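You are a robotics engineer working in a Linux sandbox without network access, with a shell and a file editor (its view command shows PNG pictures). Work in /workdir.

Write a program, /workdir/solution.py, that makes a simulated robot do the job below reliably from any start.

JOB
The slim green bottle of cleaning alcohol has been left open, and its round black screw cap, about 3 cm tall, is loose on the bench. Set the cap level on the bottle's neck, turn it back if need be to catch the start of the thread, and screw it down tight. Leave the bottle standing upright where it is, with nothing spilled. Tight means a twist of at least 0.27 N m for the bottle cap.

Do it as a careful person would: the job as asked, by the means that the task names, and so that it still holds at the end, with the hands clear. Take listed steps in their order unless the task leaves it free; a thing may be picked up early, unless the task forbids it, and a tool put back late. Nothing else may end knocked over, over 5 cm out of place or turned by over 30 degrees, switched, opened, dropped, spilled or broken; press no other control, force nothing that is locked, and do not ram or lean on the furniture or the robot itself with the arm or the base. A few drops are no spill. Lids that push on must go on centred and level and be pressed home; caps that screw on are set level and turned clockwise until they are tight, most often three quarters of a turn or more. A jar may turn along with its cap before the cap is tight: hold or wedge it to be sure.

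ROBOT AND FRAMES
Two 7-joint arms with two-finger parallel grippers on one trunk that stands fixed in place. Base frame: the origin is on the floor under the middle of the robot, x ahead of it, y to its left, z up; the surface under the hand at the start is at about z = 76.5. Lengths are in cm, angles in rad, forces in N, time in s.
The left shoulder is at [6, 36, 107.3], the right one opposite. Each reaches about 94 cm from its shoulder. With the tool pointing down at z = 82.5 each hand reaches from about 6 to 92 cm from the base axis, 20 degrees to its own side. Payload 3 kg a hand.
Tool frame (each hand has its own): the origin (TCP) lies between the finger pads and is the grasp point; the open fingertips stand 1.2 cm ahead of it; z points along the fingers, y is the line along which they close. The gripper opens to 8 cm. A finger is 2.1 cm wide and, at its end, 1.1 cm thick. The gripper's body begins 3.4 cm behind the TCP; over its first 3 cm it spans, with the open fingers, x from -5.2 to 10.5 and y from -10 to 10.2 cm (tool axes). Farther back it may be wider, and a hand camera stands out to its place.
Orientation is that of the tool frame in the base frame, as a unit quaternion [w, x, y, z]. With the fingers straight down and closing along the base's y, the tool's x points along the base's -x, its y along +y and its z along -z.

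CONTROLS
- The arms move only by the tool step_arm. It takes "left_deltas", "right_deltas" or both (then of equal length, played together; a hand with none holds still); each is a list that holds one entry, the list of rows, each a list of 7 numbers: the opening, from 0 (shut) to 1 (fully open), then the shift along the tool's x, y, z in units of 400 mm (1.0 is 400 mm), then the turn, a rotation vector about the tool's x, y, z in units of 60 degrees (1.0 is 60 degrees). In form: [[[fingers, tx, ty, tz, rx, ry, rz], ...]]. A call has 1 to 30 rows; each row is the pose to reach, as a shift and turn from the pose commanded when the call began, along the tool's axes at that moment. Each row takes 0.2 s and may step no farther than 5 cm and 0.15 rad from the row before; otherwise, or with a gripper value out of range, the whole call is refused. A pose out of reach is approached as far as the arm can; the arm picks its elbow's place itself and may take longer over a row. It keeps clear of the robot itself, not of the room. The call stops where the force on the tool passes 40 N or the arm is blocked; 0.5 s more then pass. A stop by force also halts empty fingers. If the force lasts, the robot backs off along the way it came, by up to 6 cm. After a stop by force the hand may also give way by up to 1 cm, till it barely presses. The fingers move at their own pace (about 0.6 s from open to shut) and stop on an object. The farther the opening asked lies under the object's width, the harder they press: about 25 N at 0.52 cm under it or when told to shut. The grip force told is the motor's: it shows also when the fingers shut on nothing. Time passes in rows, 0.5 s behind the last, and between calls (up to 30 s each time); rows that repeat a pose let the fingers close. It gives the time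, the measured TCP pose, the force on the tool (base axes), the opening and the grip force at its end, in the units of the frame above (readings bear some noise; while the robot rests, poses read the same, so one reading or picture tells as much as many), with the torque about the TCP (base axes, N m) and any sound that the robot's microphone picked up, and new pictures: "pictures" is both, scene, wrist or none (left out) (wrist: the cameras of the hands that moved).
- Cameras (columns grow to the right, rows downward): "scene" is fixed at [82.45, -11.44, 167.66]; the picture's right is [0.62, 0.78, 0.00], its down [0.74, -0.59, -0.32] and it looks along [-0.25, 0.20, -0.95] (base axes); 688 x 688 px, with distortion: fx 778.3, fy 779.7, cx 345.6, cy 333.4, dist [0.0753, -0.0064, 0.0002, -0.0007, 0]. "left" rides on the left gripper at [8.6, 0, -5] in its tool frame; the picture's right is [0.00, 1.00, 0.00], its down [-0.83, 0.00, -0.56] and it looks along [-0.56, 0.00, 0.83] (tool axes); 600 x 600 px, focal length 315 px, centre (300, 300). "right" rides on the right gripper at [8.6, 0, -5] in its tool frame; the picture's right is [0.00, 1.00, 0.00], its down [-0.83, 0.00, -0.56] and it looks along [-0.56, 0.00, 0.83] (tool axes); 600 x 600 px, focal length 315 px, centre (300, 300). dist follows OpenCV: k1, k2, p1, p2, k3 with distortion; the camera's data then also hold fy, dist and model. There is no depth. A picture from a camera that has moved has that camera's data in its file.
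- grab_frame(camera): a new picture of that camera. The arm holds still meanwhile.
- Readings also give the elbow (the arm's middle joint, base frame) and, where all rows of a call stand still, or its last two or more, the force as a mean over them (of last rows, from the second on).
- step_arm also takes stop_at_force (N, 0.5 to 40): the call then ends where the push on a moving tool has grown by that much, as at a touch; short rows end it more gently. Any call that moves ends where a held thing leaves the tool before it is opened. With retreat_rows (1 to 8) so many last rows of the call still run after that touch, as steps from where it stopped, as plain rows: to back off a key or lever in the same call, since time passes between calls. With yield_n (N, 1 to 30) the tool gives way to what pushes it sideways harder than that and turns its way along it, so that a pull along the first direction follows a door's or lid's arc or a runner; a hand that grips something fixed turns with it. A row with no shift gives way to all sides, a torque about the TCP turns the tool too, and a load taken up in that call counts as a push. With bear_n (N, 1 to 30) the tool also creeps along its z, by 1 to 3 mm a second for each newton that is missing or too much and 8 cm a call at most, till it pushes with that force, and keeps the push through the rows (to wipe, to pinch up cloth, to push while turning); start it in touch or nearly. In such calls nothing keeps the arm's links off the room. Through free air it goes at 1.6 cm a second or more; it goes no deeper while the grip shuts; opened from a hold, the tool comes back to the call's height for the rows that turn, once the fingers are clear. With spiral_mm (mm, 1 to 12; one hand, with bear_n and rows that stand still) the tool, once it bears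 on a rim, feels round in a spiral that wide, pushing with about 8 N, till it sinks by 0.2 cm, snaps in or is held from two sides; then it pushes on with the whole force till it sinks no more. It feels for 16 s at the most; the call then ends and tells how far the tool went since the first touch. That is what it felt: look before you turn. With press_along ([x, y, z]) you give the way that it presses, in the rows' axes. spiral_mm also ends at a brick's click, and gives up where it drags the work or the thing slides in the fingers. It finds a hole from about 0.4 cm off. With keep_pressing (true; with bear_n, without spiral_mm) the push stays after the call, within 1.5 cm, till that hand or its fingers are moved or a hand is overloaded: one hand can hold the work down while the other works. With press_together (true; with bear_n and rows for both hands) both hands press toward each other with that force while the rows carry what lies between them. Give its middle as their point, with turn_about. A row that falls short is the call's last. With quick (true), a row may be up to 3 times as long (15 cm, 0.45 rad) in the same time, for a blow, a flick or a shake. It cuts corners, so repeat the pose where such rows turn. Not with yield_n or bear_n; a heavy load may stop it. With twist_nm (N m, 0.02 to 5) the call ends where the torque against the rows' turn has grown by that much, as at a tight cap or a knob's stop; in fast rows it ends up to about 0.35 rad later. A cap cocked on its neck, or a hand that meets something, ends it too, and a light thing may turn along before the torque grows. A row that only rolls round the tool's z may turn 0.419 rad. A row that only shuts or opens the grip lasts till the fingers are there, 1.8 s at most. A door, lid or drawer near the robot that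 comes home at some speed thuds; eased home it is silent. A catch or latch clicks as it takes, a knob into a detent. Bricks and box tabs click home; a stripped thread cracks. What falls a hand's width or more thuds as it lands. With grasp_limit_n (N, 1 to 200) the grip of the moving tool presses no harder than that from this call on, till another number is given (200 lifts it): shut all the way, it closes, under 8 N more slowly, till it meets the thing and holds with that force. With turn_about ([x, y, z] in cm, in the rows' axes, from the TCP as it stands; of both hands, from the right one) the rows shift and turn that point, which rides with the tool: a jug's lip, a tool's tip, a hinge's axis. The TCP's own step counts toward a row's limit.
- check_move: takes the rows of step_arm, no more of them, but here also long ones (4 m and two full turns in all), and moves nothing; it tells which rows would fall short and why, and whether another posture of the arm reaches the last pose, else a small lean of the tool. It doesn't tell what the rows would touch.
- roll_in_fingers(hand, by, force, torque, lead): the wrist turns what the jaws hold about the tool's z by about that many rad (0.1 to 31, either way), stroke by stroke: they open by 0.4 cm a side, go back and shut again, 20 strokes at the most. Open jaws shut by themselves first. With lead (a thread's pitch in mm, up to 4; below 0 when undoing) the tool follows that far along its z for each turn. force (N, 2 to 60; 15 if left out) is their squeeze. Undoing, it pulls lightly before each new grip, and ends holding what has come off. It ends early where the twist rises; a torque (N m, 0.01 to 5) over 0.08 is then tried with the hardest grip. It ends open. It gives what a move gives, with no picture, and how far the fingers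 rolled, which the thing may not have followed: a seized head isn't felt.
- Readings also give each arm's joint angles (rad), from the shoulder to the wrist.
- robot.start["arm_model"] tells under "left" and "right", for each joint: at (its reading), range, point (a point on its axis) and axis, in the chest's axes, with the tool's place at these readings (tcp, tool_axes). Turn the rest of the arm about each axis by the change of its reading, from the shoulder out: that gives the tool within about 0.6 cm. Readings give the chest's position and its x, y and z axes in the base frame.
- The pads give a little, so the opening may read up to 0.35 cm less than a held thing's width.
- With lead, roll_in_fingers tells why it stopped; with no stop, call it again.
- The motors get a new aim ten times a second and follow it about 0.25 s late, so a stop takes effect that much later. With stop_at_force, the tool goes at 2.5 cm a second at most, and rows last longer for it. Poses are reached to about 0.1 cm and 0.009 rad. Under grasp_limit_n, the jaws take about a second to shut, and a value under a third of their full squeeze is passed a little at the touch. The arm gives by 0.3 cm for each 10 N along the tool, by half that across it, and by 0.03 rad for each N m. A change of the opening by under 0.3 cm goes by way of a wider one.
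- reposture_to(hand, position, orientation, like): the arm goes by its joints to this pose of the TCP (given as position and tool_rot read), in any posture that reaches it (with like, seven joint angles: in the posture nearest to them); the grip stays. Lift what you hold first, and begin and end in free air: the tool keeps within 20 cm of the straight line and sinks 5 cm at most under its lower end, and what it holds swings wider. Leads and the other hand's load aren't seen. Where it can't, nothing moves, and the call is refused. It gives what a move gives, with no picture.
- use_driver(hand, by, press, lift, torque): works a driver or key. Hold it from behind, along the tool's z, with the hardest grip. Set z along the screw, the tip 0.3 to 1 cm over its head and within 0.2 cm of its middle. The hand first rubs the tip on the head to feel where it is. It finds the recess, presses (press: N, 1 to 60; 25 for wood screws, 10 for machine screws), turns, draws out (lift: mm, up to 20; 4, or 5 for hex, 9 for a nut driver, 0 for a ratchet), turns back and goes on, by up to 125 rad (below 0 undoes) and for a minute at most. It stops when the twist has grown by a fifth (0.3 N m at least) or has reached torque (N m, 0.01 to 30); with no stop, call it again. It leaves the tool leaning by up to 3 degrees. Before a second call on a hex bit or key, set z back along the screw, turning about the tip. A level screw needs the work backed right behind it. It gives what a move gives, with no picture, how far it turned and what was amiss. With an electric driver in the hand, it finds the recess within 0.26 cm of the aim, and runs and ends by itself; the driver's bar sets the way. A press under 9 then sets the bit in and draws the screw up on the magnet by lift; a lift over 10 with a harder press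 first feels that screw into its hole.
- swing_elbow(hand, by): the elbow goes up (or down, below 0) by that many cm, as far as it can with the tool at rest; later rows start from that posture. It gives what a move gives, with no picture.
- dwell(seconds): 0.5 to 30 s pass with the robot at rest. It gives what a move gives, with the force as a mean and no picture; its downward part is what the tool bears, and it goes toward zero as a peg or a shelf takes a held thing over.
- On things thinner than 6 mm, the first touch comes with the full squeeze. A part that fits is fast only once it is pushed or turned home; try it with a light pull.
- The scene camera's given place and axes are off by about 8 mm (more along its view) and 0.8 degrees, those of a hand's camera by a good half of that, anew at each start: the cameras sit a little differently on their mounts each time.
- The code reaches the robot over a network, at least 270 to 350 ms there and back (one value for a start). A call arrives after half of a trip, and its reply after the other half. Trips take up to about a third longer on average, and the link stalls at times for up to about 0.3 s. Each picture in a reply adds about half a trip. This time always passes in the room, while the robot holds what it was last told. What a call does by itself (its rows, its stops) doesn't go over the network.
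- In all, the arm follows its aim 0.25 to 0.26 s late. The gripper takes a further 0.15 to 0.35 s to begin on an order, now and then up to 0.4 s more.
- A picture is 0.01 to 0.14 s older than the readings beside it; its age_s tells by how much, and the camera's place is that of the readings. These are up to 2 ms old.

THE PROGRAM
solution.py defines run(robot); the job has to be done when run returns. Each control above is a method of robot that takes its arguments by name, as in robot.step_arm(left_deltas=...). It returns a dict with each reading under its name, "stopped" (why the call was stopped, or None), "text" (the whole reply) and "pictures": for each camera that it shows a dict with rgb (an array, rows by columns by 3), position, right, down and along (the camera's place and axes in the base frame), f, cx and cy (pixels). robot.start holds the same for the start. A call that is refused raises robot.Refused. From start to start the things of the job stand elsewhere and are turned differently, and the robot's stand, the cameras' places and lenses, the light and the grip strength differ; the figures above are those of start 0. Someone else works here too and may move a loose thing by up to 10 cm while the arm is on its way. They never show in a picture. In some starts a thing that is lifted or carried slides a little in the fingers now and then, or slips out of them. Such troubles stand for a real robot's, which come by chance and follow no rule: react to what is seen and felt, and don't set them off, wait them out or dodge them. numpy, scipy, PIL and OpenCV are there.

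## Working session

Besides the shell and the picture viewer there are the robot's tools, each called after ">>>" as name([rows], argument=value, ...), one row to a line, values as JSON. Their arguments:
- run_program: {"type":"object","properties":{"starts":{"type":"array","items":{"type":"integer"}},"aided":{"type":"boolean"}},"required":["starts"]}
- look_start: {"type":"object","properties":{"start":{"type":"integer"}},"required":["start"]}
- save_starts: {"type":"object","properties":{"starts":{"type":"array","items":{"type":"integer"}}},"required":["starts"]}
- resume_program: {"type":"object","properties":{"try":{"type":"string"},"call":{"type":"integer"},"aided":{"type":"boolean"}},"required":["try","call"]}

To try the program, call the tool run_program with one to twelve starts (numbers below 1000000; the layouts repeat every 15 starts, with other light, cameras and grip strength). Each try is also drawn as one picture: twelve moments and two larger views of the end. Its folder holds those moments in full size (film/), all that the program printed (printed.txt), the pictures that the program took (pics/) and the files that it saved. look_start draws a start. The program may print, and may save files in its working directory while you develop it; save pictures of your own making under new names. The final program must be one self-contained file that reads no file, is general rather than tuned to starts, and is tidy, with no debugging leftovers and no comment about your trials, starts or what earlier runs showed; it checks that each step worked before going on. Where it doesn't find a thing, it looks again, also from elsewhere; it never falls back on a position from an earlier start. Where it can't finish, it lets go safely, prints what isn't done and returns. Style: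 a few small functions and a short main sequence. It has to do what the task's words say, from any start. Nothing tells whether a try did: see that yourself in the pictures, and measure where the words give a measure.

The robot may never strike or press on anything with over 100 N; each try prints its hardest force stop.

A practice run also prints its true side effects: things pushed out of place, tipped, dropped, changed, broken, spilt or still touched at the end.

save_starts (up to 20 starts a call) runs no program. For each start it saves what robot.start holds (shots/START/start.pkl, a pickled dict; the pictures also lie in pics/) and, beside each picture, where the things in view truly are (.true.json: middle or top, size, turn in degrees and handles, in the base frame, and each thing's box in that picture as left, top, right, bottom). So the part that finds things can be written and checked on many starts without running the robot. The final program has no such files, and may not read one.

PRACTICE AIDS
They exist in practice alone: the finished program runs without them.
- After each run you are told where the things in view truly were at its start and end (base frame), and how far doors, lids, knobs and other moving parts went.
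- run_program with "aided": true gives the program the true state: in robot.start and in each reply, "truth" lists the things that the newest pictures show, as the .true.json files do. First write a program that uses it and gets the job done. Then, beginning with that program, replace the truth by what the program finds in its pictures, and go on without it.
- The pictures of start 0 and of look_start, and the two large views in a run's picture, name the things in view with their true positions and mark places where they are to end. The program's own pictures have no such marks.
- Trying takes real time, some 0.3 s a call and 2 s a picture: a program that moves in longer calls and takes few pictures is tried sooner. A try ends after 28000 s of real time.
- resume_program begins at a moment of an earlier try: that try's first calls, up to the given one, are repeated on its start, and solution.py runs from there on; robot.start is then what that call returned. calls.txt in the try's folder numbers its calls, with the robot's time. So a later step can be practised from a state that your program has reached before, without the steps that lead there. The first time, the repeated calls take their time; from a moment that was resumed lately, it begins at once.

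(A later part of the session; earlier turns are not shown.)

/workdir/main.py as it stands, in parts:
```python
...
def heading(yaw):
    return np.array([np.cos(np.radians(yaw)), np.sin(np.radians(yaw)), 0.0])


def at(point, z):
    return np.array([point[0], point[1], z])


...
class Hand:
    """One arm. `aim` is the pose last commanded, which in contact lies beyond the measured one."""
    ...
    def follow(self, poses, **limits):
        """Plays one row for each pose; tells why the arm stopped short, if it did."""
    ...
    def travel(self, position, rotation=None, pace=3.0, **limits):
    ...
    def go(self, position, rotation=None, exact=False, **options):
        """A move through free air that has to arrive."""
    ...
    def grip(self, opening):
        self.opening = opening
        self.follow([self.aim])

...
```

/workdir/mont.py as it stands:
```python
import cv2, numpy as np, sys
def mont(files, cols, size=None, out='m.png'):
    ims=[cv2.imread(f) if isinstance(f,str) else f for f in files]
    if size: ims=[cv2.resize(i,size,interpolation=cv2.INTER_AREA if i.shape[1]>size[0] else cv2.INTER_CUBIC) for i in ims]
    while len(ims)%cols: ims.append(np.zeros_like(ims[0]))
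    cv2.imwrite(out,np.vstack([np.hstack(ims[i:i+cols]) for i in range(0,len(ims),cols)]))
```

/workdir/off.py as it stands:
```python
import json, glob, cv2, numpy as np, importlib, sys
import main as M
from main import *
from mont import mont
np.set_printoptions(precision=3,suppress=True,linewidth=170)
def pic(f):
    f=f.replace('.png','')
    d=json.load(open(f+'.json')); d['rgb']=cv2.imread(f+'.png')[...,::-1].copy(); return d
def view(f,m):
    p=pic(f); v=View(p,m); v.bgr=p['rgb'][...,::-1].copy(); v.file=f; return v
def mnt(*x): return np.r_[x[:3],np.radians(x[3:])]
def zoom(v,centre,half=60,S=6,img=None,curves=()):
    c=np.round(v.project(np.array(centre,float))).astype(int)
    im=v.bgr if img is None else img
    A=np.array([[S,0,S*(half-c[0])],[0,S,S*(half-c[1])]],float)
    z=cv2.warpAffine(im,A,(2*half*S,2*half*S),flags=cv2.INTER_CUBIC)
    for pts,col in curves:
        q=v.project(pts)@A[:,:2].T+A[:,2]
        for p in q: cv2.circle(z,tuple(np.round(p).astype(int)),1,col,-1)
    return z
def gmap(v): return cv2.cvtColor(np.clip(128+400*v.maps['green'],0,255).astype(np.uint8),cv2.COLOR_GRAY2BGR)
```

```bash
cd /workdir && grep -v "^## shows_cap.* -\?0\.[0-6].$" runs/023_start5/log.txt | grep -n "" | sed -n '26,112p' | cut -c1-100,170-330 | grep -v "fit_bottle" | grep -v " r \[" ; grep Trouble runs/023_start5/printed.txt
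```

```text
26:53.4 l [62.28 19.29 99.  ] [-187.  -35.   -0.] w4.8 g0.0 F[ 0.4 -0.7 -0.2] T[0.01 0.01 0.02] J[ 0
27:54.4 l [61.89 19.9  98.98] [-186.  -35.    0.] w4.8 g0.0 F[0.2 0.  0.9] T[0.01 0.04 0.04] J[ 0.2 
28:56.5 l [61.9  19.81 82.23] [-186.  -35.   -0.] w4.8 g0.1 F[ 0.3  0.  -0.1] T[ 0.   -0.02 -0.01] J
29:## is_open -0.07 med 1.95
30:59.9 l [62.23 20.05 77.09] [-186.  -35.    0.] w4.8 g0.0 F[-0.4 -0.1 -0.4] T[0.01 0.   0.03] J[ 0
31:61.2 l [61.95 19.97 77.11] [-186.  -35.    0.] w4.8 g0.0 F[ 0.16 -0.11  0.  ] T[0.01 0.01 0.  ] J
32:63.5 l [61.95 19.98 77.1 ] [-186.  -35.    0.] w2.45 g26.3 F[ 0.18  0.   -0.11] T[ 0.01  0.01 -0.
33:65.7 l [61.79 19.94 96.97] [-186.  -35.    0.] w2.45 g25.9 F[0.5 0.2 0.4] T[-0.02  0.   -0.01] J[
39:79.2 l [67.28  6.67 96.83] [-195.  -35.    0.] w0.01 g20.1 F[ 0.  -0.4 -0.2] T[ 0.03 -0.06  0.05]row 7 (left hand): the held thing left the tool; the commanded pose is now the measured one heard: thud
40:80.2 l [67.3   6.84 96.92] [-195.  -35.   -0.] w0.01 g20.0 F[-0.07 -0.04  0.07] T[0. 0. 0.] J[ 0.
41:81.6 l [67.3   6.84 96.93] [-195.  -35.   -0.] w4.86 g0.0 F[0.11 0.21 0.08] T[0.01 0.   0.  ] J[ 
44:87.1 l [67.4   6.85 99.96] [-195.  -35.   -0.] w4.86 g0.1 F[ 0.6 -0.5 -0.4] T[-0.02  0.01  0.  ] 
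45:91.1 l [ 55.88  36.03 105.48] [-90.   0.   0.] w4.86 g0.1 F[-0.1  0.2  0.9] T[ 0.04  0.   -0.01] 
59:123.5 l [ 62.14  19.2  107.74] [-17.  -0.   0.] w4.86 g0.0 F[-0.7 -0.3 -0.4] T[-0.03  0.   -0.04]
60:126.6 l [62.13 18.97 99.15] [-77.   0.   0.] w4.86 g0.2 F[-0.1 -0.9 -0.6] T[ 0.   -0.03  0.01] J[
61:129.7 l [ 62.13  19.42 107.83] [-137.   -0.    0.] w4.86 g0.1 F[-0.1 -0.2  0.7] T[-0.03  0.02  0.
62:132.8 l [62.21 18.98 99.23] [-187.  -35.   -0.] w4.86 g0.1 F[0.1 0.2 0.4] T[-0.02  0.    0.06] J[
63:134.7 l [ 62.26  19.02 108.01] [-187.  -35.    0.] w4.86 g0.1 F[ 0.3 -0.4  0.2] T[-0.01 -0.01  0.
64:166.9 l [ 64.33   0.9  107.91] [-38.  -1.   0.] w4.86 g0.0 F[ 0.1 -0.7  0. ] T[ 0.02 -0.02 -0.03]
65:167.9 l [ 64.34   0.22 107.86] [-31.   0.   0.] w4.86 g0.0 F[ 0.9 -0.4 -0.1] T[ 0.01  0.01 -0.02]
66:171.0 l [64.77 -0.01 99.13] [-92.  -0.   0.] w4.86 g0.1 F[-0.6  0.2 -0.6] T[ 0.   -0.04  0.  ] J[
67:174.0 l [ 64.72   0.18 107.9 ] [-151.   -0.    0.] w4.86 g0.1 F[ 0.1 -0.2  1. ] T[ 0.   -0.03 -0.
68:177.2 l [64.58 -0.05 98.97] [-201.  -35.   -0.] w4.86 g0.1 F[ 0.1 -0.4 -0.5] T[-0.02  0.01 -0.01]
69:179.3 l [ 64.32   0.33 107.94] [-202.  -35.    0.] w4.86 g0.1 F[ 0.3  0.7 -0.2] T[ 0.02  0.01 -0.
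70:## shows_cap [69.38 15.36 76.34]  0.74
71:206.5 l [64.63  0.2  99.18] [-202.  -35.    0.] w4.86 g0.0 F[ 0.6  0.8 -0.6] T[-0.02  0.01 -0.06]
72:208.5 l [69.09 15.49 98.95] [-188.  -35.    0.] w4.86 g0.0 F[ 0.5 -0.9 -0.3] T[-0.02  0.03  0.02]
73:210.5 l [69.67 15.48 82.39] [-188.  -35.   -0.] w4.86 g0.1 F[-1.1 -0.9  0.9] T[ 0.   -0.01  0.  ]
74:## is_open 0.04 med 1.39
75:213.4 l [69.28 15.38 78.92] [-188.  -35.    0.] w4.83 g0.0 F[-0.1 -0.4  1.5] T[-0.06  0.   -0.01] row 5 (left hand): the force on the tool changed by as much as was asked; the commanded pose now lies on the row's line, as far along as the tool got heard: cli
78:217.8 l [ 69.19  15.31 100.18] [-188.  -35.    0.] w4.85 g0.1 F[ 0.  -0.1 -0.9] T[-0.05  0.01  0.
79:221.6 l [ 56.05  35.9  105.21] [-90.   0.   0.] w4.85 g0.1 F[ 0.5 -0.5 -0.2] T[ 0.01  0.02 -0.03]
93:253.1 l [ 62.13  19.21 107.96] [-16.  -0.  -0.] w4.85 g0.0 F[-0.6  0.5 -1. ] T[ 0.01  0.   -0.03]
94:256.2 l [62.3  19.08 98.94] [-77.  -0.   0.] w4.85 g0.0 F[-0.3  1.3 -0.7] T[-0.01 -0.03 -0.01] J[
95:259.4 l [ 62.18  19.19 108.02] [-137.    0.    0.] w4.85 g0.1 F[ 0.3 -0.2  0.2] T[-0.01  0.01 -0.
96:262.4 l [62.01 19.26 98.99] [-187.  -35.   -0.] w4.85 g0.1 F[0.1 0.6 0.2] T[ 0.04 -0.02 -0.01] J[
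97:264.6 l [ 62.07  18.98 108.05] [-186.  -35.    0.] w4.85 g0.1 F[ 0.5 -0.2  0.7] T[-0.01 -0.01  0.
98:287.3 l [ 64.63   0.98 107.87] [-38.  -2.   0.] w4.85 g0.1 F[-0.1  0.5  0.3] T[-0.02 -0.03  0.02]
99:288.3 l [ 64.71   0.19 107.87] [-32.  -0.  -0.] w4.85 g0.2 F[-0.8  0.   0.4] T[-0.04  0.03 -0.01]
100:291.3 l [64.67  0.17 99.02] [-92.  -0.   0.] w4.85 g0.0 F[-0.9 -0.8  0.1] T[-0.02 -0.06  0.01] J
101:294.4 l [ 64.64   0.09 108.04] [-151.    0.    0.] w4.85 g0.1 F[ 0.8  0.3 -0.6] T[-0.02  0.    0
102:297.4 l [64.47  0.   98.82] [-201.  -35.   -0.] w4.85 g0.2 F[-0.4 -0.6  0.1] T[ 0.03 -0.03 -0.01
103:299.6 l [ 64.47  -0.02 108.14] [-202.  -35.    0.] w4.85 g0.0 F[0.4 0.2 0.6] T[0.04 0.04 0.  ] J
104:321.0 l [ 61.27  26.63 108.15] [-54.  -9.  -0.] w4.85 g0.1 F[0.4 0.6 0.7] T[ 0.01 -0.02 -0.02] J
105:323.4 l [ 60.    36.2  108.07] [ 0. -0.  0.] w4.85 g0.1 F[-0.1  0.3  0.9] T[-0.02  0.02 -0.01] J
106:326.6 l [59.81 35.99 99.05] [-60.   0.  -0.] w4.85 g0.0 F[0.4 0.6 0.3] T[-0.04  0.04  0.02] J[-0
107:329.6 l [ 60.26  35.83 108.07] [-120.   -0.    0.] w4.85 g0.1 F[-0.6 -0.1 -0.6] T[-0.01  0.03  0
108:332.8 l [59.89 36.15 98.89] [-170.  -35.   -0.] w4.85 g0.1 F[ 0.6 -0.2 -0.3] T[-0.05  0.01 -0.02
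109:334.9 l [ 60.    35.95 107.98] [-170.  -35.    0.] w4.85 g0.1 F[0.2 0.5 0.2] T[ 0.01 -0.01 -0.03
112:359.6 l [ 60.    35.93 107.98] [-170.  -35.   -0.] w4.85 g0.1 F[-0.05  0.07  0.27] T[ 0.02  0.01
Trouble: the left hand stopped in row 7 (left hand): the held thing left the tool; the commanded pose is now the measured one.
Trouble: the left hand stopped in row 5 (left hand): the force on the tool changed by as much as was asked; the commanded pose now lies on the row's line, as far along as the tool got.
Trouble: the cap is not to be seen.
Trouble: the cap is not to be seen.
Trouble: the cap is not to be seen.
Trouble: the cap is not to be seen.
```

View /workdir/runs/023_start5/film.png

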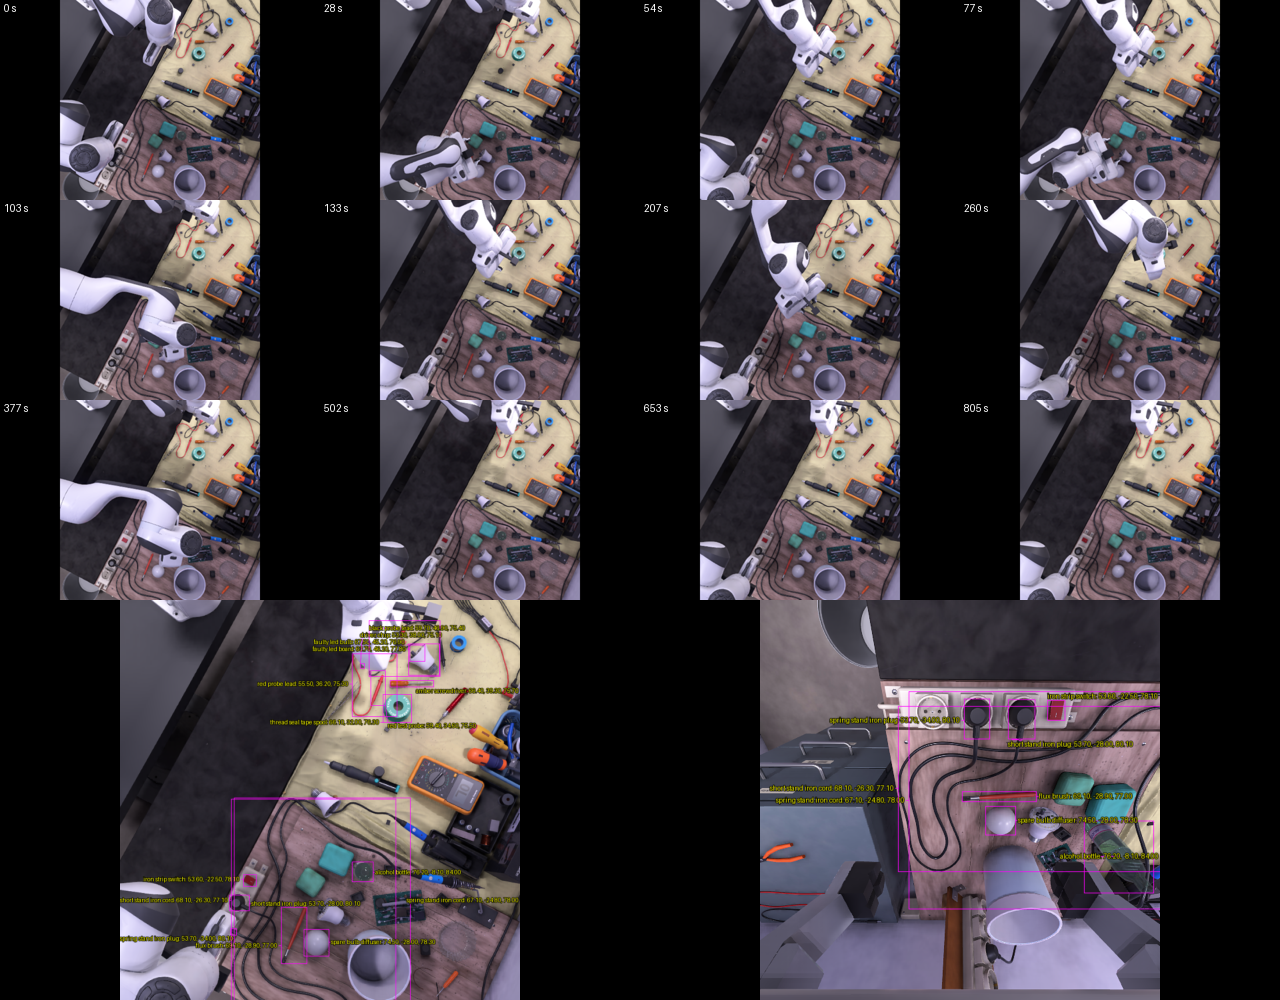

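```bash
cd /workdir && grep -n "cal\|shows_cap" runs/023_start5/log.txt | awk '$NF>0.3 || /calib/' | head -12; ls runs/023_start5/pics/*left.png | sed -n '7,24p' | tr '\n' ' '; python - <<'EOF'
from off import *
f=sorted(glob.glob('runs/023_start5/pics/*left.png'))
import re
l=[x for x in open('runs/023_start5/log.txt') if 'calibrate' in x][1]
L=mnt(*map(float,re.findall(r'-?\d+\.\d*',l)))
out=[]
for x in f[7:18]:
    v=view(x,L); out.append(zoom(v,[69.38,15.36,76.3],66,3) if x!=f[17] else zoom(v,[69.38,15.36,76.3],198,1))
out.append(zoom(view(f[22],L),[69.38,15.36,76.3],66,3))
mont(out,4,None,'v/a.png')
EOF
```

```text
10:## calibrate [-0.35  0.45  0.19] [ 0.58 -0.03 -0.09]
24:## calibrate [-0.3  -0.36 -0.02] [-0.31  0.54 -0.19]
25:## shows_cap [62.03 19.99 76.19]  1.60
65:## shows_cap [73.79 13.17 74.97] [0.99 0.12] 0.66
69:## shows_cap [83.01 -4.53 77.35] [0.97 0.24] 0.44
75:## shows_cap [69.48 14.77 75.49] [-0.08  1.  ] 0.36
100:## shows_cap [69.38 15.36 76.34]  0.74
133:## shows_cap [83.02 -4.58 77.29] [0.97 0.25] 0.35
173:## shows_cap [88.85 24.91 76.99] [ 0.99 -0.1 ] 0.33
177:## shows_cap [59.3  11.89 76.14] [1.   0.03] 0.49
215:## shows_cap [83.03 -4.74 77.14] [0.96 0.26] 0.33
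259:## shows_cap [59.32 11.87 76.16] [1.   0.03] 0.46
runs/023_start5/pics/040_left.png runs/023_start5/pics/084_left.png runs/023_start5/pics/086_left.png runs/023_start5/pics/088_left.png runs/023_start5/pics/091_left.png runs/023_start5/pics/093_left.png runs/023_start5/pics/097_left.png runs/023_start5/pics/099_left.png runs/023_start5/pics/101_left.png runs/023_start5/pics/104_left.png runs/023_start5/pics/106_left.png runs/023_start5/pics/111_left.png runs/023_start5/pics/137_left.png runs/023_start5/pics/139_left.png runs/023_start5/pics/142_left.png runs/023_start5/pics/144_left.png runs/023_start5/pics/146_left.png runs/023_start5/pics/150_left.png 
```

View /workdir/v/a.png

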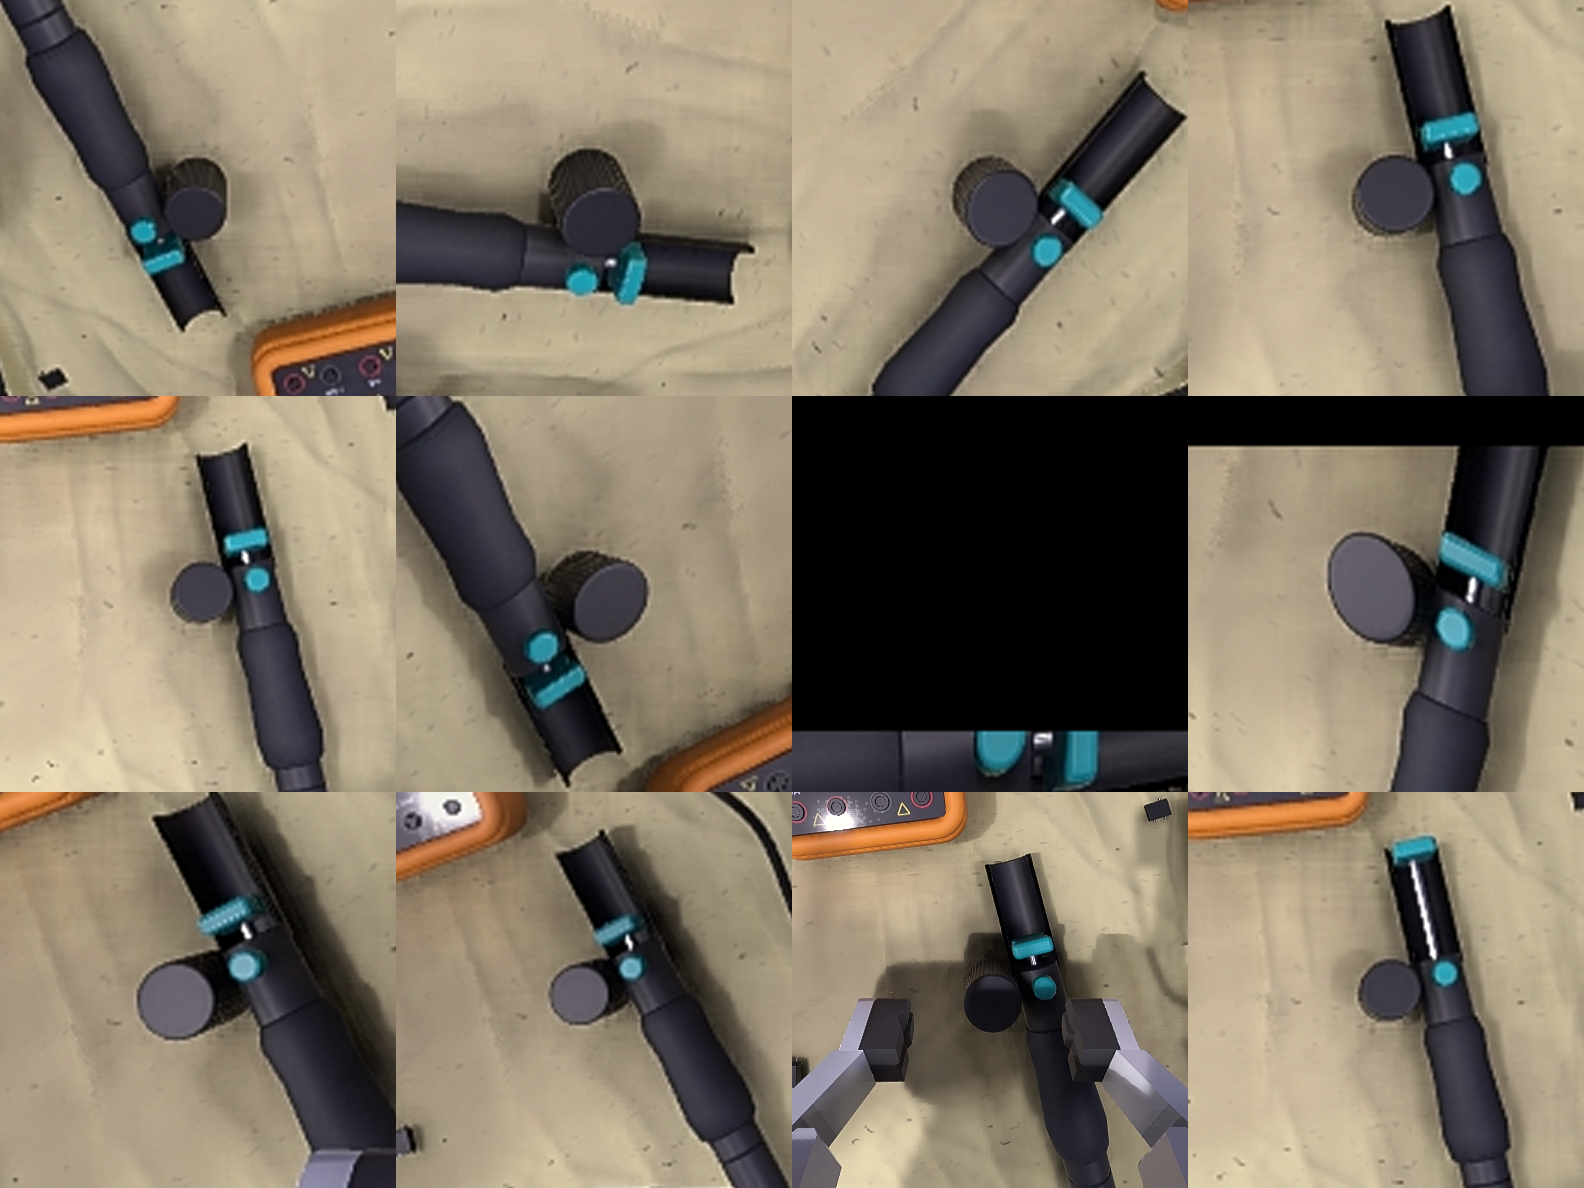

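```bash
cd /workdir && for s in 3 1; do echo start $s; grep " l \[" runs/023_start$s/log.txt | tail -11 | head -9 | cut -c1-125; grep " r \[" runs/023_start$s/log.txt | tail -10 | head -7| cut -c1-200; done; echo start 0;  sed -n '/fit_bottle.*0.58/q;p' runs/023_start0/log.txt | tail -14 | cut -c1-200
```

```text
start 3
111.6 l [65.84 -3.17 95.39] [-174.  -90.    0.] w5.82 g0.0 F[ 0.3 -1.  -0.1] T[ 0.02  0.01 -0.01] J[ 1.1  0.6 -0.4  1.9 -2.  
113.2 l [69.94 -2.73 86.55] [-173.  -90.    0.] w5.82 g0.0 F[-1.  -0.4 -0.1] T[ 0.02  0.02 -0.01] J[ 1.   0.9 -0.4  1.7 -2.  
116.5 l [76.73 -1.68 86.52] [-173.  -90.   -0.] w5.82 g0.0 F[-1.   0.6  0.2] T[-0.01 -0.03  0.  ] J[ 0.9  1.  -0.4  1.5 -2.1 
118.0 l [76.81 -1.76 86.56] [-174.  -90.   -0.] w5.82 g0.2 F[-0.59 -0.09 -0.22] T[0.01 0.02 0.01] J[ 0.9  1.  -0.4  1.5 -2.1 
120.0 l [76.79 -1.75 86.55] [-173.  -90.   -0.] w4.05 g28.7 F[-0.36  0.1  -0.03] T[-0.02 -0.03  0.  ] J[ 0.9  1.  -0.4  1.5 -
121.1 l [76.79 -1.75 86.55] [-173.  -90.   -0.] w4.04 g29.3 F[ 0.18 -0.05  0.39] T[-0.05 -0.01  0.03] J[ 0.9  1.  -0.4  1.5 -
225.9 l [76.85 -1.83 86.58] [-173.  -90.   -0.] w4.04 g28.0 F[-0.15 -0.16  0.08] T[ 0.03  0.01 -0.02] J[ 0.9  1.  -0.4  1.5 -
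227.1 l [76.85 -1.83 86.58] [-173.  -90.   -0.] w5.84 g0.0 F[-0.37 -0.22 -0.79] T[-0.03  0.   -0.02] J[ 0.9  1.  -0.4  1.5 -2
229.2 l [68.92 -2.8  86.63] [-174.  -90.   -0.] w5.84 g0.1 F[ 0.5  0.  -0.1] T[0.01 0.   0.03] J[ 1.   0.9 -0.4  1.7 -2.   1.
208.6 r [76.82 -1.71 92.57] [23. -0. -0.] w2.41 g28.9 F[ 0.  -2.7  3.9] T[-0.04  0.03  0.25] J[ 0.1  1.1  0.8  0.9 -0.7  1.3  0.3] oF[0.3, 2.4, 0.1]  
210.2 r [76.79 -1.75 92.57] [21. -0. -0.] w2.41 g29.2 F[ 1.  -2.4  3. ] T[-0.05 -0.01  0.31] J[ 0.1  1.1  0.8  0.9 -0.7  1.3  0.3] oF[-0.4, 2.3, 0.4]  
211.9 r [76.81 -1.73 92.57] [17. -0. -0.] w2.41 g29.8 F[-0.2 -2.3  2.5] T[-0.05  0.07  0.38] J[ 0.1  1.1  0.7  0.9 -0.7  1.3  0.4] oF[-0.2, 3.0, 0.3]  
213.6 r [76.83 -1.75 92.56] [15. -0. -0.] w2.41 g28.8 F[-0.1 -2.7  3.5] T[-0.03 -0.01  0.47] J[ 0.1  1.1  0.7  0.9 -0.7  1.3  0.4] oF[0.7, 3.2, 0.1]  
215.7 r [76.76 -1.69 92.51] [14. -0. -0.] w3.81 g0.1 F[ 0.45 -0.6   0.56] T[-0.06 -0.01  0.  ] J[ 0.1  1.1  0.7  0.9 -0.7  1.3  0.4] oF[0.3, 0.3, 0.0]  
217.2 r [76.79 -1.74 92.57] [29. -0.  0.] w3.81 g0.1 F[ 0.1 -0.2 -0.3] T[-0.02  0.    0.01] J[ 0.1  1.1  0.8  0.9 -0.7  1.3  0.2] oF[-0.1, 1.1, 0.2]  
218.6 r [76.79 -1.73 92.56] [29. -0.  0.] w4.39 g0.0 F[ 0.22  0.12 -0.19] T[ 0.01 -0.02 -0.02] J[ 0.1  1.1  0.8  0.9 -0.7  1.3  0.2] oF[-0.1, -0.9, 1.5]  
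start 1
116.3 l [60.69 -3.14 95.68] [-174.  -90.    0.] w5.8 g0.0 F[0.  0.6 0.1] T[ 0.   -0.01  0.01] J[ 0.8  0.5  0.   2.1 -2.1  1.2
118.0 l [64.84 -2.51 86.46] [-173.  -90.   -0.] w5.8 g0.1 F[-0.2 -0.6  0.8] T[ 0.01  0.04 -0.03] J[ 0.8  0.8 -0.   1.9 -2.2  
121.2 l [71.4  -1.69 86.45] [-173.  -90.   -0.] w5.8 g0.0 F[-0.1  0.8 -0.9] T[-0.01 -0.02  0.01] J[ 0.8  0.9 -0.1  1.7 -2.2  
122.7 l [71.72 -1.68 86.59] [-173.  -90.   -0.] w5.8 g0.0 F[-0.24  0.05 -0.2 ] T[-0.01 -0.02  0.04] J[ 0.8  0.9 -0.1  1.7 -2.
124.6 l [71.72 -1.68 86.59] [-174.  -90.   -0.] w4.02 g43.4 F[ 0.17  0.08 -0.06] T[ 0.   -0.03  0.  ] J[ 0.8  0.9 -0.1  1.7 -
125.7 l [71.72 -1.68 86.59] [-173.  -90.   -0.] w4.02 g43.6 F[0.02 0.02 0.2 ] T[-0.04  0.01  0.  ] J[ 0.8  0.9 -0.1  1.7 -2.2
227.6 l [71.71 -1.71 86.61] [-173.  -90.   -0.] w4.02 g42.9 F[-0.02 -0.15  0.08] T[-0.08 -0.01  0.  ] J[ 0.8  0.9 -0.1  1.7 -
229.0 l [71.71 -1.71 86.61] [-173.  -90.   -0.] w5.8 g0.1 F[ 0.04  0.28 -0.28] T[-0.04 -0.03  0.03] J[ 0.8  0.9 -0.1  1.7 -2.
231.1 l [63.88 -2.54 86.7 ] [-173.  -90.   -0.] w5.8 g0.0 F[0.2 0.  0.5] T[-0.01  0.02 -0.01] J[ 0.8  0.7 -0.1  1.9 -2.2  1.3
210.8 r [71.69 -1.69 92.56] [23.  0. -0.] w2.38 g42.5 F[ 2.  -0.2  0.4] T[ 0.   -0.04  0.31] J[-2.2 -0.9  2.4  1.3  0.6  1.2 -0.2] oF[-1.7, -0.6, 0.5]  
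212.4 r [71.72 -1.67 92.55] [20.  0. -0.] w2.38 g43.5 F[ 0.8 -1.  -0.7] T[0.01 0.04 0.29] J[-2.2 -0.9  2.4  1.3  0.6  1.2 -0.2] oF[-1.8, -0.4, -0.3]  
214.1 r [71.68 -1.66 92.55] [17.  0. -0.] w2.38 g43.1 F[ 2.4 -0.8 -0.4] T[ 0.02 -0.03  0.42] J[-2.2 -0.9  2.4  1.3  0.6  1.2 -0.1] oF[-3.5, 1.1, 0.9]  
215.8 r [71.74 -1.68 92.54] [14.  0.  0.] w2.38 g42.8 F[ 1.  -0.2  0.5] T[0.04 0.04 0.44] J[-2.2 -0.9  2.4  1.3  0.6  1.2 -0.1] oF[-0.8, 1.6, -0.6]  
217.8 r [71.71 -1.64 92.56] [14.  0.  0.] w3.77 g0.0 F[ 0.58 -0.28 -0.03] T[0.02 0.02 0.  ] J[-2.2 -0.9  2.4  1.3  0.6  1.2 -0. ] oF[0.4, 0.1, 0.5]  
219.2 r [71.64 -1.59 92.54] [29. -0. -0.] w3.77 g0.1 F[ 0.7 -0.1  0.1] T[-0.01 -0.02  0.03] J[-2.2 -0.9  2.4  1.3  0.6  1.2 -0.3] oF[-0.6, 0.3, 0.7]  
220.8 r [71.63 -1.58 92.56] [29. -0.  0.] w4.38 g0.1 F[-0.04 -0.08  0.  ] T[-0.02 -0.01  0.01] J[-2.2 -0.9  2.4  1.3  0.6  1.2 -0.3] oF[-0.6, 0.2, -0.1]  
start 0
207.3 r [81.31 -8.3  92.59] [19.  1. -0.] w2.37 g25.0 F[ 0.8 -1.4  2.7] T[0.02 0.06 0.24] J[ 0.2  1.1  0.4  0.7 -0.4  1.4  0.1] oF[-0.2, 0.3, -0.5]  
209.0 r [81.32 -8.32 92.61] [16.  1.  0.] w2.37 g25.1 F[ 0.2 -0.9  0.5] T[-0.02 -0.02  0.33] J[ 0.2  1.1  0.4  0.7 -0.4  1.4  0.2] oF[-0.8, 0.7, 0.5]  
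210.7 r [81.29 -8.33 92.59] [13.  1.  0.] w2.42 g25.1 F[ 2.1 -1.8  3. ] T[ 0.   -0.03  0.39] J[ 0.2  1.1  0.4  0.7 -0.4  1.3  0.2] oF[-1.7, 0.7, 0.2]  
212.3 r [81.33 -8.31 92.59] [10.  1.  0.] w2.42 g25.1 F[ 0.5 -1.4  1.8] T[-0.08 -0.06  0.43] J[ 0.2  1.1  0.4  0.7 -0.4  1.4  0.3] oF[-0.8, 1.3, -0.4]  
213.6 r [81.29 -8.24 92.5 ] [10.  1.  0.] w3.81 g0.0 F[ 0.28 -1.04  1.32] T[-0.01 -0.01  0.03] J[ 0.2  1.1  0.4  0.7 -0.4  1.4  0.3] oF[-1.2, -0.3, -0.9]  
215.1 r [81.34 -8.27 92.53] [25.  0.  0.] w3.81 g0.1 F[ 0.1 -0.1  1. ] T[0.05 0.01 0.02] J[ 0.2  1.2  0.4  0.7 -0.4  1.4  0. ] oF[-0.5, -0.5, -0.1]  
## turn_cap 115 deg, max free 3, last 9 -2 3 1 18 16 24 33 39 43
216.5 r [81.34 -8.28 92.55] [25.  0.  0.] w4.39 g0.0 F[ 0.08  0.   -0.12] T[ 0.   -0.01  0.02] J[ 0.2  1.2  0.4  0.7 -0.4  1.4  0. ] oF[-0.3, -0.2, -0.8]  
218.1 r [ 78.55  -9.38 100.51] [25.  1.  0.] w4.39 g0.1 F[-0.8 -0.4 -0.3] T[-0.02 -0.03  0.02] J[ 0.1  0.9  0.5  1.  -0.4  1.4  0.1] oF[1.1, 0.5, 0.8]  
219.2 r [ 78.55  -9.4  100.52] [25.  0.  0.] w4.39 g0.1 F[ 0.13 -0.16  0.08] T[-0.01 -0.02  0.01] J[ 0.1  0.9  0.5  1.  -0.4  1.4  0.1] oF[-0.4, 0.0, 0.1]  
222.4 r [ 55.92 -36.08 105.48] [ 0.  0. -0.] w4.39 g0.1 F[ 1.3 -0.1  0.5] T[ 0.02  0.02 -0.04] J[-0.5 -0.1  0.4  2.3  0.1  1.  -0.1] oF[-0.2, 0.8, 0.0]  
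223.4 l [81.36 -8.3  86.57] [-177.  -90.    0.] w4.05 g24.7 F[-0.2 -0.3 -0.3] T[-0.01  0.02 -0.01] J[ 0.8  1.2 -0.3  1.  -2.   0.8 -0.6] oF[-0.2, 0.3, -0.7]  
224.8 l [81.39 -8.3  86.65] [-177.  -90.   -0.] w5.84 g0.1 F[-0.14 -0.12 -0.68] T[0.   0.   0.03] J[ 0.8  1.2 -0.3  1.  -2.   0.8 -0.6] oF[0.5, 0.0, 0.0]  
226.9 l [73.49 -8.64 86.64] [-177.  -90.   -0.] w5.84 g0.1 F[ 0.4 -0.7  0.1] T[ 0.02 -0.05  0.01] J[ 1.   1.  -0.3  1.4 -2.   0.9 -0.5] oF[-0.6, -0.6, 0.2]  
```

```bash
cd /workdir && tail -14 runs/023_start3/calls.txt && cat > x1.py <<'EOF'


np.set_printoptions(precision=2, suppress=True, linewidth=170)
def tru(robot,tag,cam='left'):
    r=robot.grab_frame(camera=cam)
    print(tag,r.get('t'),[(o['name'][:10],o['centre'],o['yaw'],o.get('tilt')) for o in r['truth'] if o['name'] in('alcohol bottle','bottle cap')])
EOF
cat > x2.py <<'EOF'
def run(robot):
    left=Hand(robot,'left'); left.opening=0
    tru(robot,'held')
    left.grip(5.8); print(left.width,left.force)
    tru(robot,'open'); tru(robot,'open')
    left.travel(left.aim[0]-8*heading(7),pace=1.5)
    tru(robot,'back'); tru(robot,'back')
EOF
cat main.py x1.py x2.py > solution.py
```

```text
116 211.9 s step_arm
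117 213.6 s step_arm
118 215.7 s step_arm
119 217.2 s step_arm
120 218.6 s step_arm
121 220.1 s step_arm
122 221.1 s step_arm
123 224.8 s step_arm
124 225.9 s step_arm
125 227.1 s step_arm
126 229.2 s step_arm
127 229.6 s grab_frame
128 231.8 s step_arm
129 236.5 s step_arm
```

>>> resume_program(try="023_start3", call=124, aided=true)

```text
start 3: the program ran to its end; ended at 230 s after 7 calls; force stops 0; side effects: none; picture: runs/024_start3/film.png
truly, at the start (base frame, cm): alcohol bottle middle [76.8, -1.8, 84.0], turned -109.0 degrees; short stand iron plug middle [53.7, -23.0, 80.1], turned 90.0 degrees; iron strip switch middle [53.6, -17.5, 78.1], turned to -12.0 degrees (shut -12.0, open 12.0); spring stand iron plug middle [53.7, -29.0, 80.1], turned 90.0 degrees; worn green sponge middle [66.8, -11.2, 78.0]; spring stand iron cord middle [67.1, -19.8, 78.0]; spare led board middle [72.0, -15.1, 79.3], turned -93.0 degrees; short stand iron cord middle [68.1, -21.3, 77.1]; teal sponge middle [69.7, -3.6, 78.3]; flux brush middle [69.1, -23.9, 77.0], turned -85.0 degrees; spare led bulb middle [75.9, -15.3, 78.4], turned -93.0 degrees; spare bulb diffuser middle [74.5, -23.0, 78.3], turned -90.0 degrees; empty bulb housing middle [60.0, 7.8, 76.9], turned 71.0 degrees; broken plug shell middle [78.5, -9.3, 77.0], turned -40.0 degrees; tweezers middle [52.9, 32.2, 75.5], turned 76.0 degrees; tweezer leaf middle [53.1, 30.9, 75.4], turned to -0.0 degrees (shut 0.0, open 4.0)
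truly, at the end (base frame, cm): alcohol bottle middle [76.8, -1.8, 84.0], turned -109.0 degrees; teal sponge middle [69.7, -3.6, 78.3]; bottle cap middle [76.8, -1.8, 91.4], turned -11.0 degrees; worn green sponge middle [66.8, -11.2, 78.0]; spare led board middle [72.0, -15.1, 79.3], turned -93.0 degrees; broken plug shell middle [78.5, -9.3, 77.0], turned -40.0 degrees; spare led bulb middle [75.9, -15.3, 78.4], turned -93.0 degrees; empty bulb housing middle [60.0, 7.8, 76.9], turned 71.0 degrees; broken charger shell middle [83.0, 0.2, 77.1], turned -70.0 degrees; spring stand iron cord middle [67.1, -19.7, 78.0]; memory chip middle [77.1, 10.4, 75.1], turned -80.0 degrees; short stand iron heat wheel middle [82.4, 10.8, 83.3], turned to 162.0 degrees (shut 0.0, open 270.0); short stand iron cord middle [68.1, -21.3, 77.1]; spring stand iron heat wheel middle [89.8, 2.6, 87.8], turned to 162.0 degrees (shut 0.0, open 270.0); short stand soldering iron middle [87.7, 10.3, 81.5], turned 175.0 degrees; scrap circuit board middle [88.4, -6.8, 77.2], turned -145.0 degrees
truly, parts that move: iron strip switch turns from -12 (shut) to 12 (open) degrees: -12 at the start, -12 to -12 on the way, -12 at the end; tweezer leaf turns from 0 (shut) to 4 (open) degrees: -0 at the start, -0 to -0 on the way, -0 at the end; spring stand iron heat wheel turns from 0 (shut) to 270 (open) degrees: 162 at the start, 162 to 162 on the way, 162 at the end; pump release button slides from 0 (shut) to 3 (open) mm: -0 at the start, -0 to -0 on the way, -0 at the end; pump plunger slides from 0 (shut) to 40 (open) mm: 38 at the start, 38 to 38 on the way, 38 at the end; short stand iron heat wheel turns from 0 (shut) to 270 (open) degrees: 162 at the start, 162 to 162 on the way, 162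 at the end; multimeter dial turns from 0 (shut) to 345 (open) degrees: 345 at the start, 345 to 345 on the way, 345 at the end
held None [('alcohol bo', [76.8, -1.8, 84.0], -109.0, 0), ('bottle cap', [76.8, -1.8, 91.4], -11.0, 0)]
5.81 [-0.08  0.    0.  ]
open None [('alcohol bo', [76.8, -1.8, 84.0], -109.0, 0), ('bottle cap', [76.8, -1.8, 91.4], -11.0, 0)]
open None [('alcohol bo', [76.8, -1.8, 84.0], -109.0, 0), ('bottle cap', [76.8, -1.8, 91.4], -11.0, 0)]
back None [('alcohol bo', [76.8, -1.8, 84.0], -109.0, 0), ('bottle cap', [76.8, -1.8, 91.4], -11.0, 0)]
back None [('alcohol bo', [76.8, -1.8, 84.0], -109.0, 0), ('bottle cap', [76.8, -1.8, 91.4], -11.0, 0)]
```

```bash
cd /workdir && python - <<'EOF'
from off import *
out=[]
for s in (3,1,0):
    f=sorted(glob.glob(f'runs/023_start{s}/pics/*left.png'))
    i=[k for k,x in enumerate(f) if abs(pic(x)['along'][2]+.56)<.05 and pic(x)['position'][2]<96]
    print([f[k] for k in i])
    out+=[cv2.imread(f[k])[:520,40:560] for k in i[:2]]
mont([out[k] for k in (0,2,4,1,3,5)],3,None,'v/a.png')
EOF
```

```text
['runs/023_start3/pics/080_left.png', 'runs/023_start3/pics/156_left.png']
['runs/023_start1/pics/082_left.png', 'runs/023_start1/pics/158_left.png']
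['runs/023_start0/pics/083_left.png', 'runs/023_start0/pics/159_left.png', 'runs/023_start0/pics/189_left.png', 'runs/023_start0/pics/334_left.png']
```

View /workdir/v/a.png

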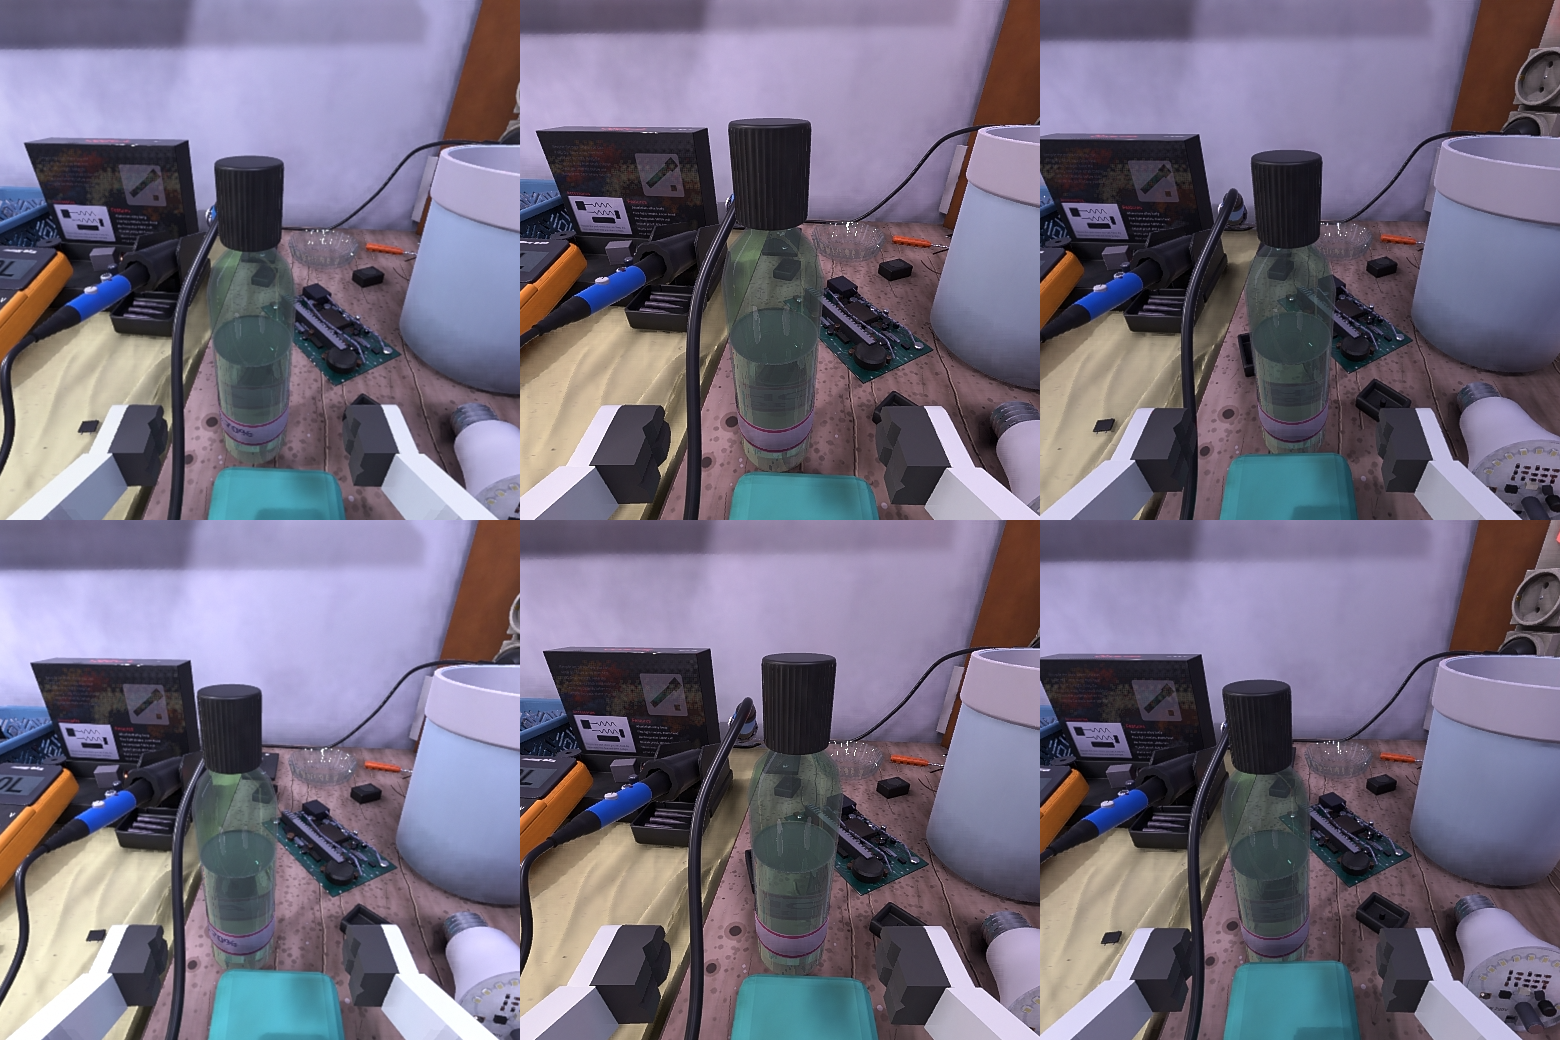

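```bash
cd /workdir && cat > x2.py <<'EOF'
def run(robot):
    left=Hand(robot,'left')
    tru(robot,'open'); tru(robot,'open','scene')
    left.travel(left.aim[0]-8*heading(7),pace=1.5)
    tru(robot,'back')
EOF
cat main.py x1.py x2.py > solution.py
```

```text
(no output)
```

>>> resume_program(try="023_start3", call=125, aided=true)

```text
start 3: the program ran to its end; ended at 228 s after 4 calls; force stops 0; side effects: none; picture: runs/025_start3/film.png
truly, at the start (base frame, cm): alcohol bottle middle [76.8, -1.8, 84.0], turned -109.0 degrees; short stand iron plug middle [53.7, -23.0, 80.1], turned 90.0 degrees; iron strip switch middle [53.6, -17.5, 78.1], turned to -12.0 degrees (shut -12.0, open 12.0); spring stand iron plug middle [53.7, -29.0, 80.1], turned 90.0 degrees; worn green sponge middle [66.8, -11.2, 78.0]; spring stand iron cord middle [67.1, -19.8, 78.0]; spare led board middle [72.0, -15.1, 79.3], turned -93.0 degrees; short stand iron cord middle [68.1, -21.3, 77.1]; teal sponge middle [69.7, -3.6, 78.3]; flux brush middle [69.1, -23.9, 77.0], turned -85.0 degrees; spare led bulb middle [75.9, -15.3, 78.4], turned -93.0 degrees; spare bulb diffuser middle [74.5, -23.0, 78.3], turned -90.0 degrees; empty bulb housing middle [60.0, 7.8, 76.9], turned 71.0 degrees; broken plug shell middle [78.5, -9.3, 77.0], turned -40.0 degrees; tweezers middle [52.9, 32.2, 75.5], turned 76.0 degrees; tweezer leaf middle [53.1, 30.9, 75.4], turned to -0.0 degrees (shut 0.0, open 4.0)
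truly, at the end (base frame, cm): alcohol bottle middle [76.8, -1.8, 84.0], turned -109.0 degrees; teal sponge middle [69.7, -3.6, 78.3]; bottle cap middle [76.8, -1.8, 91.4], turned -10.0 degrees; worn green sponge middle [66.8, -11.2, 78.0]; spare led board middle [72.0, -15.1, 79.3], turned -93.0 degrees; broken plug shell middle [78.5, -9.3, 77.0], turned -40.0 degrees; spare led bulb middle [75.9, -15.3, 78.4], turned -93.0 degrees; empty bulb housing middle [60.0, 7.8, 76.9], turned 71.0 degrees; broken charger shell middle [83.0, 0.2, 77.1], turned -70.0 degrees; spring stand iron cord middle [67.1, -19.7, 78.0]; memory chip middle [77.1, 10.4, 75.1], turned -80.0 degrees; short stand iron heat wheel middle [82.4, 10.8, 83.3], turned to 162.0 degrees (shut 0.0, open 270.0); short stand iron cord middle [68.1, -21.3, 77.1]; spring stand iron heat wheel middle [89.8, 2.6, 87.8], turned to 162.0 degrees (shut 0.0, open 270.0); short stand soldering iron middle [87.7, 10.3, 81.5], turned 175.0 degrees; scrap circuit board middle [88.4, -6.8, 77.2], turned -145.0 degrees
truly, parts that move: iron strip switch turns from -12 (shut) to 12 (open) degrees: -12 at the start, -12 to -12 on the way, -12 at the end; tweezer leaf turns from 0 (shut) to 4 (open) degrees: -0 at the start, -0 to -0 on the way, -0 at the end; spring stand iron heat wheel turns from 0 (shut) to 270 (open) degrees: 162 at the start, 162 to 162 on the way, 162 at the end; short stand iron heat wheel turns from 0 (shut) to 270 (open) degrees: 162 at the start, 162 to 162 on the way, 162 at the end
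open None [('alcohol bo', [76.8, -1.8, 84.0], -109.0, 0), ('bottle cap', [76.8, -1.8, 91.4], -10.0, 0)]
open None [('alcohol bo', [76.8, -1.8, 84.0], -109.0, 0), ('bottle cap', [76.8, -1.8, 91.4], -10.0, 0)]
back None [('alcohol bo', [76.8, -1.8, 84.0], -109.0, 0), ('bottle cap', [76.8, -1.8, 91.4], -10.0, 0)]
```

```bash
cd /workdir && cat > x2.py <<'EOF'
def pos(robot):
    r=robot.grab_frame(camera='left')
    o=[o for o in r['truth'] if o['name']=='alcohol bottle'][0]; return np.array(o['centre']),o['yaw'],o['tilt']
def run(robot):
    left=Hand(robot,'left'); left.opening=0
    for k in range(14):
        left.grip(0); w=left.width
        left.follow([left.aim]*15)
        p=left.position.copy()
        left.grip(5.8)
        c,y,t=pos(robot); print(k,w,(c-p)[:2].round(1),y,t,end=' | ')
        left.go(at(c,86.6),exact=True)
EOF
cat main.py x1.py x2.py > solution.py
```

```text
(no output)
```

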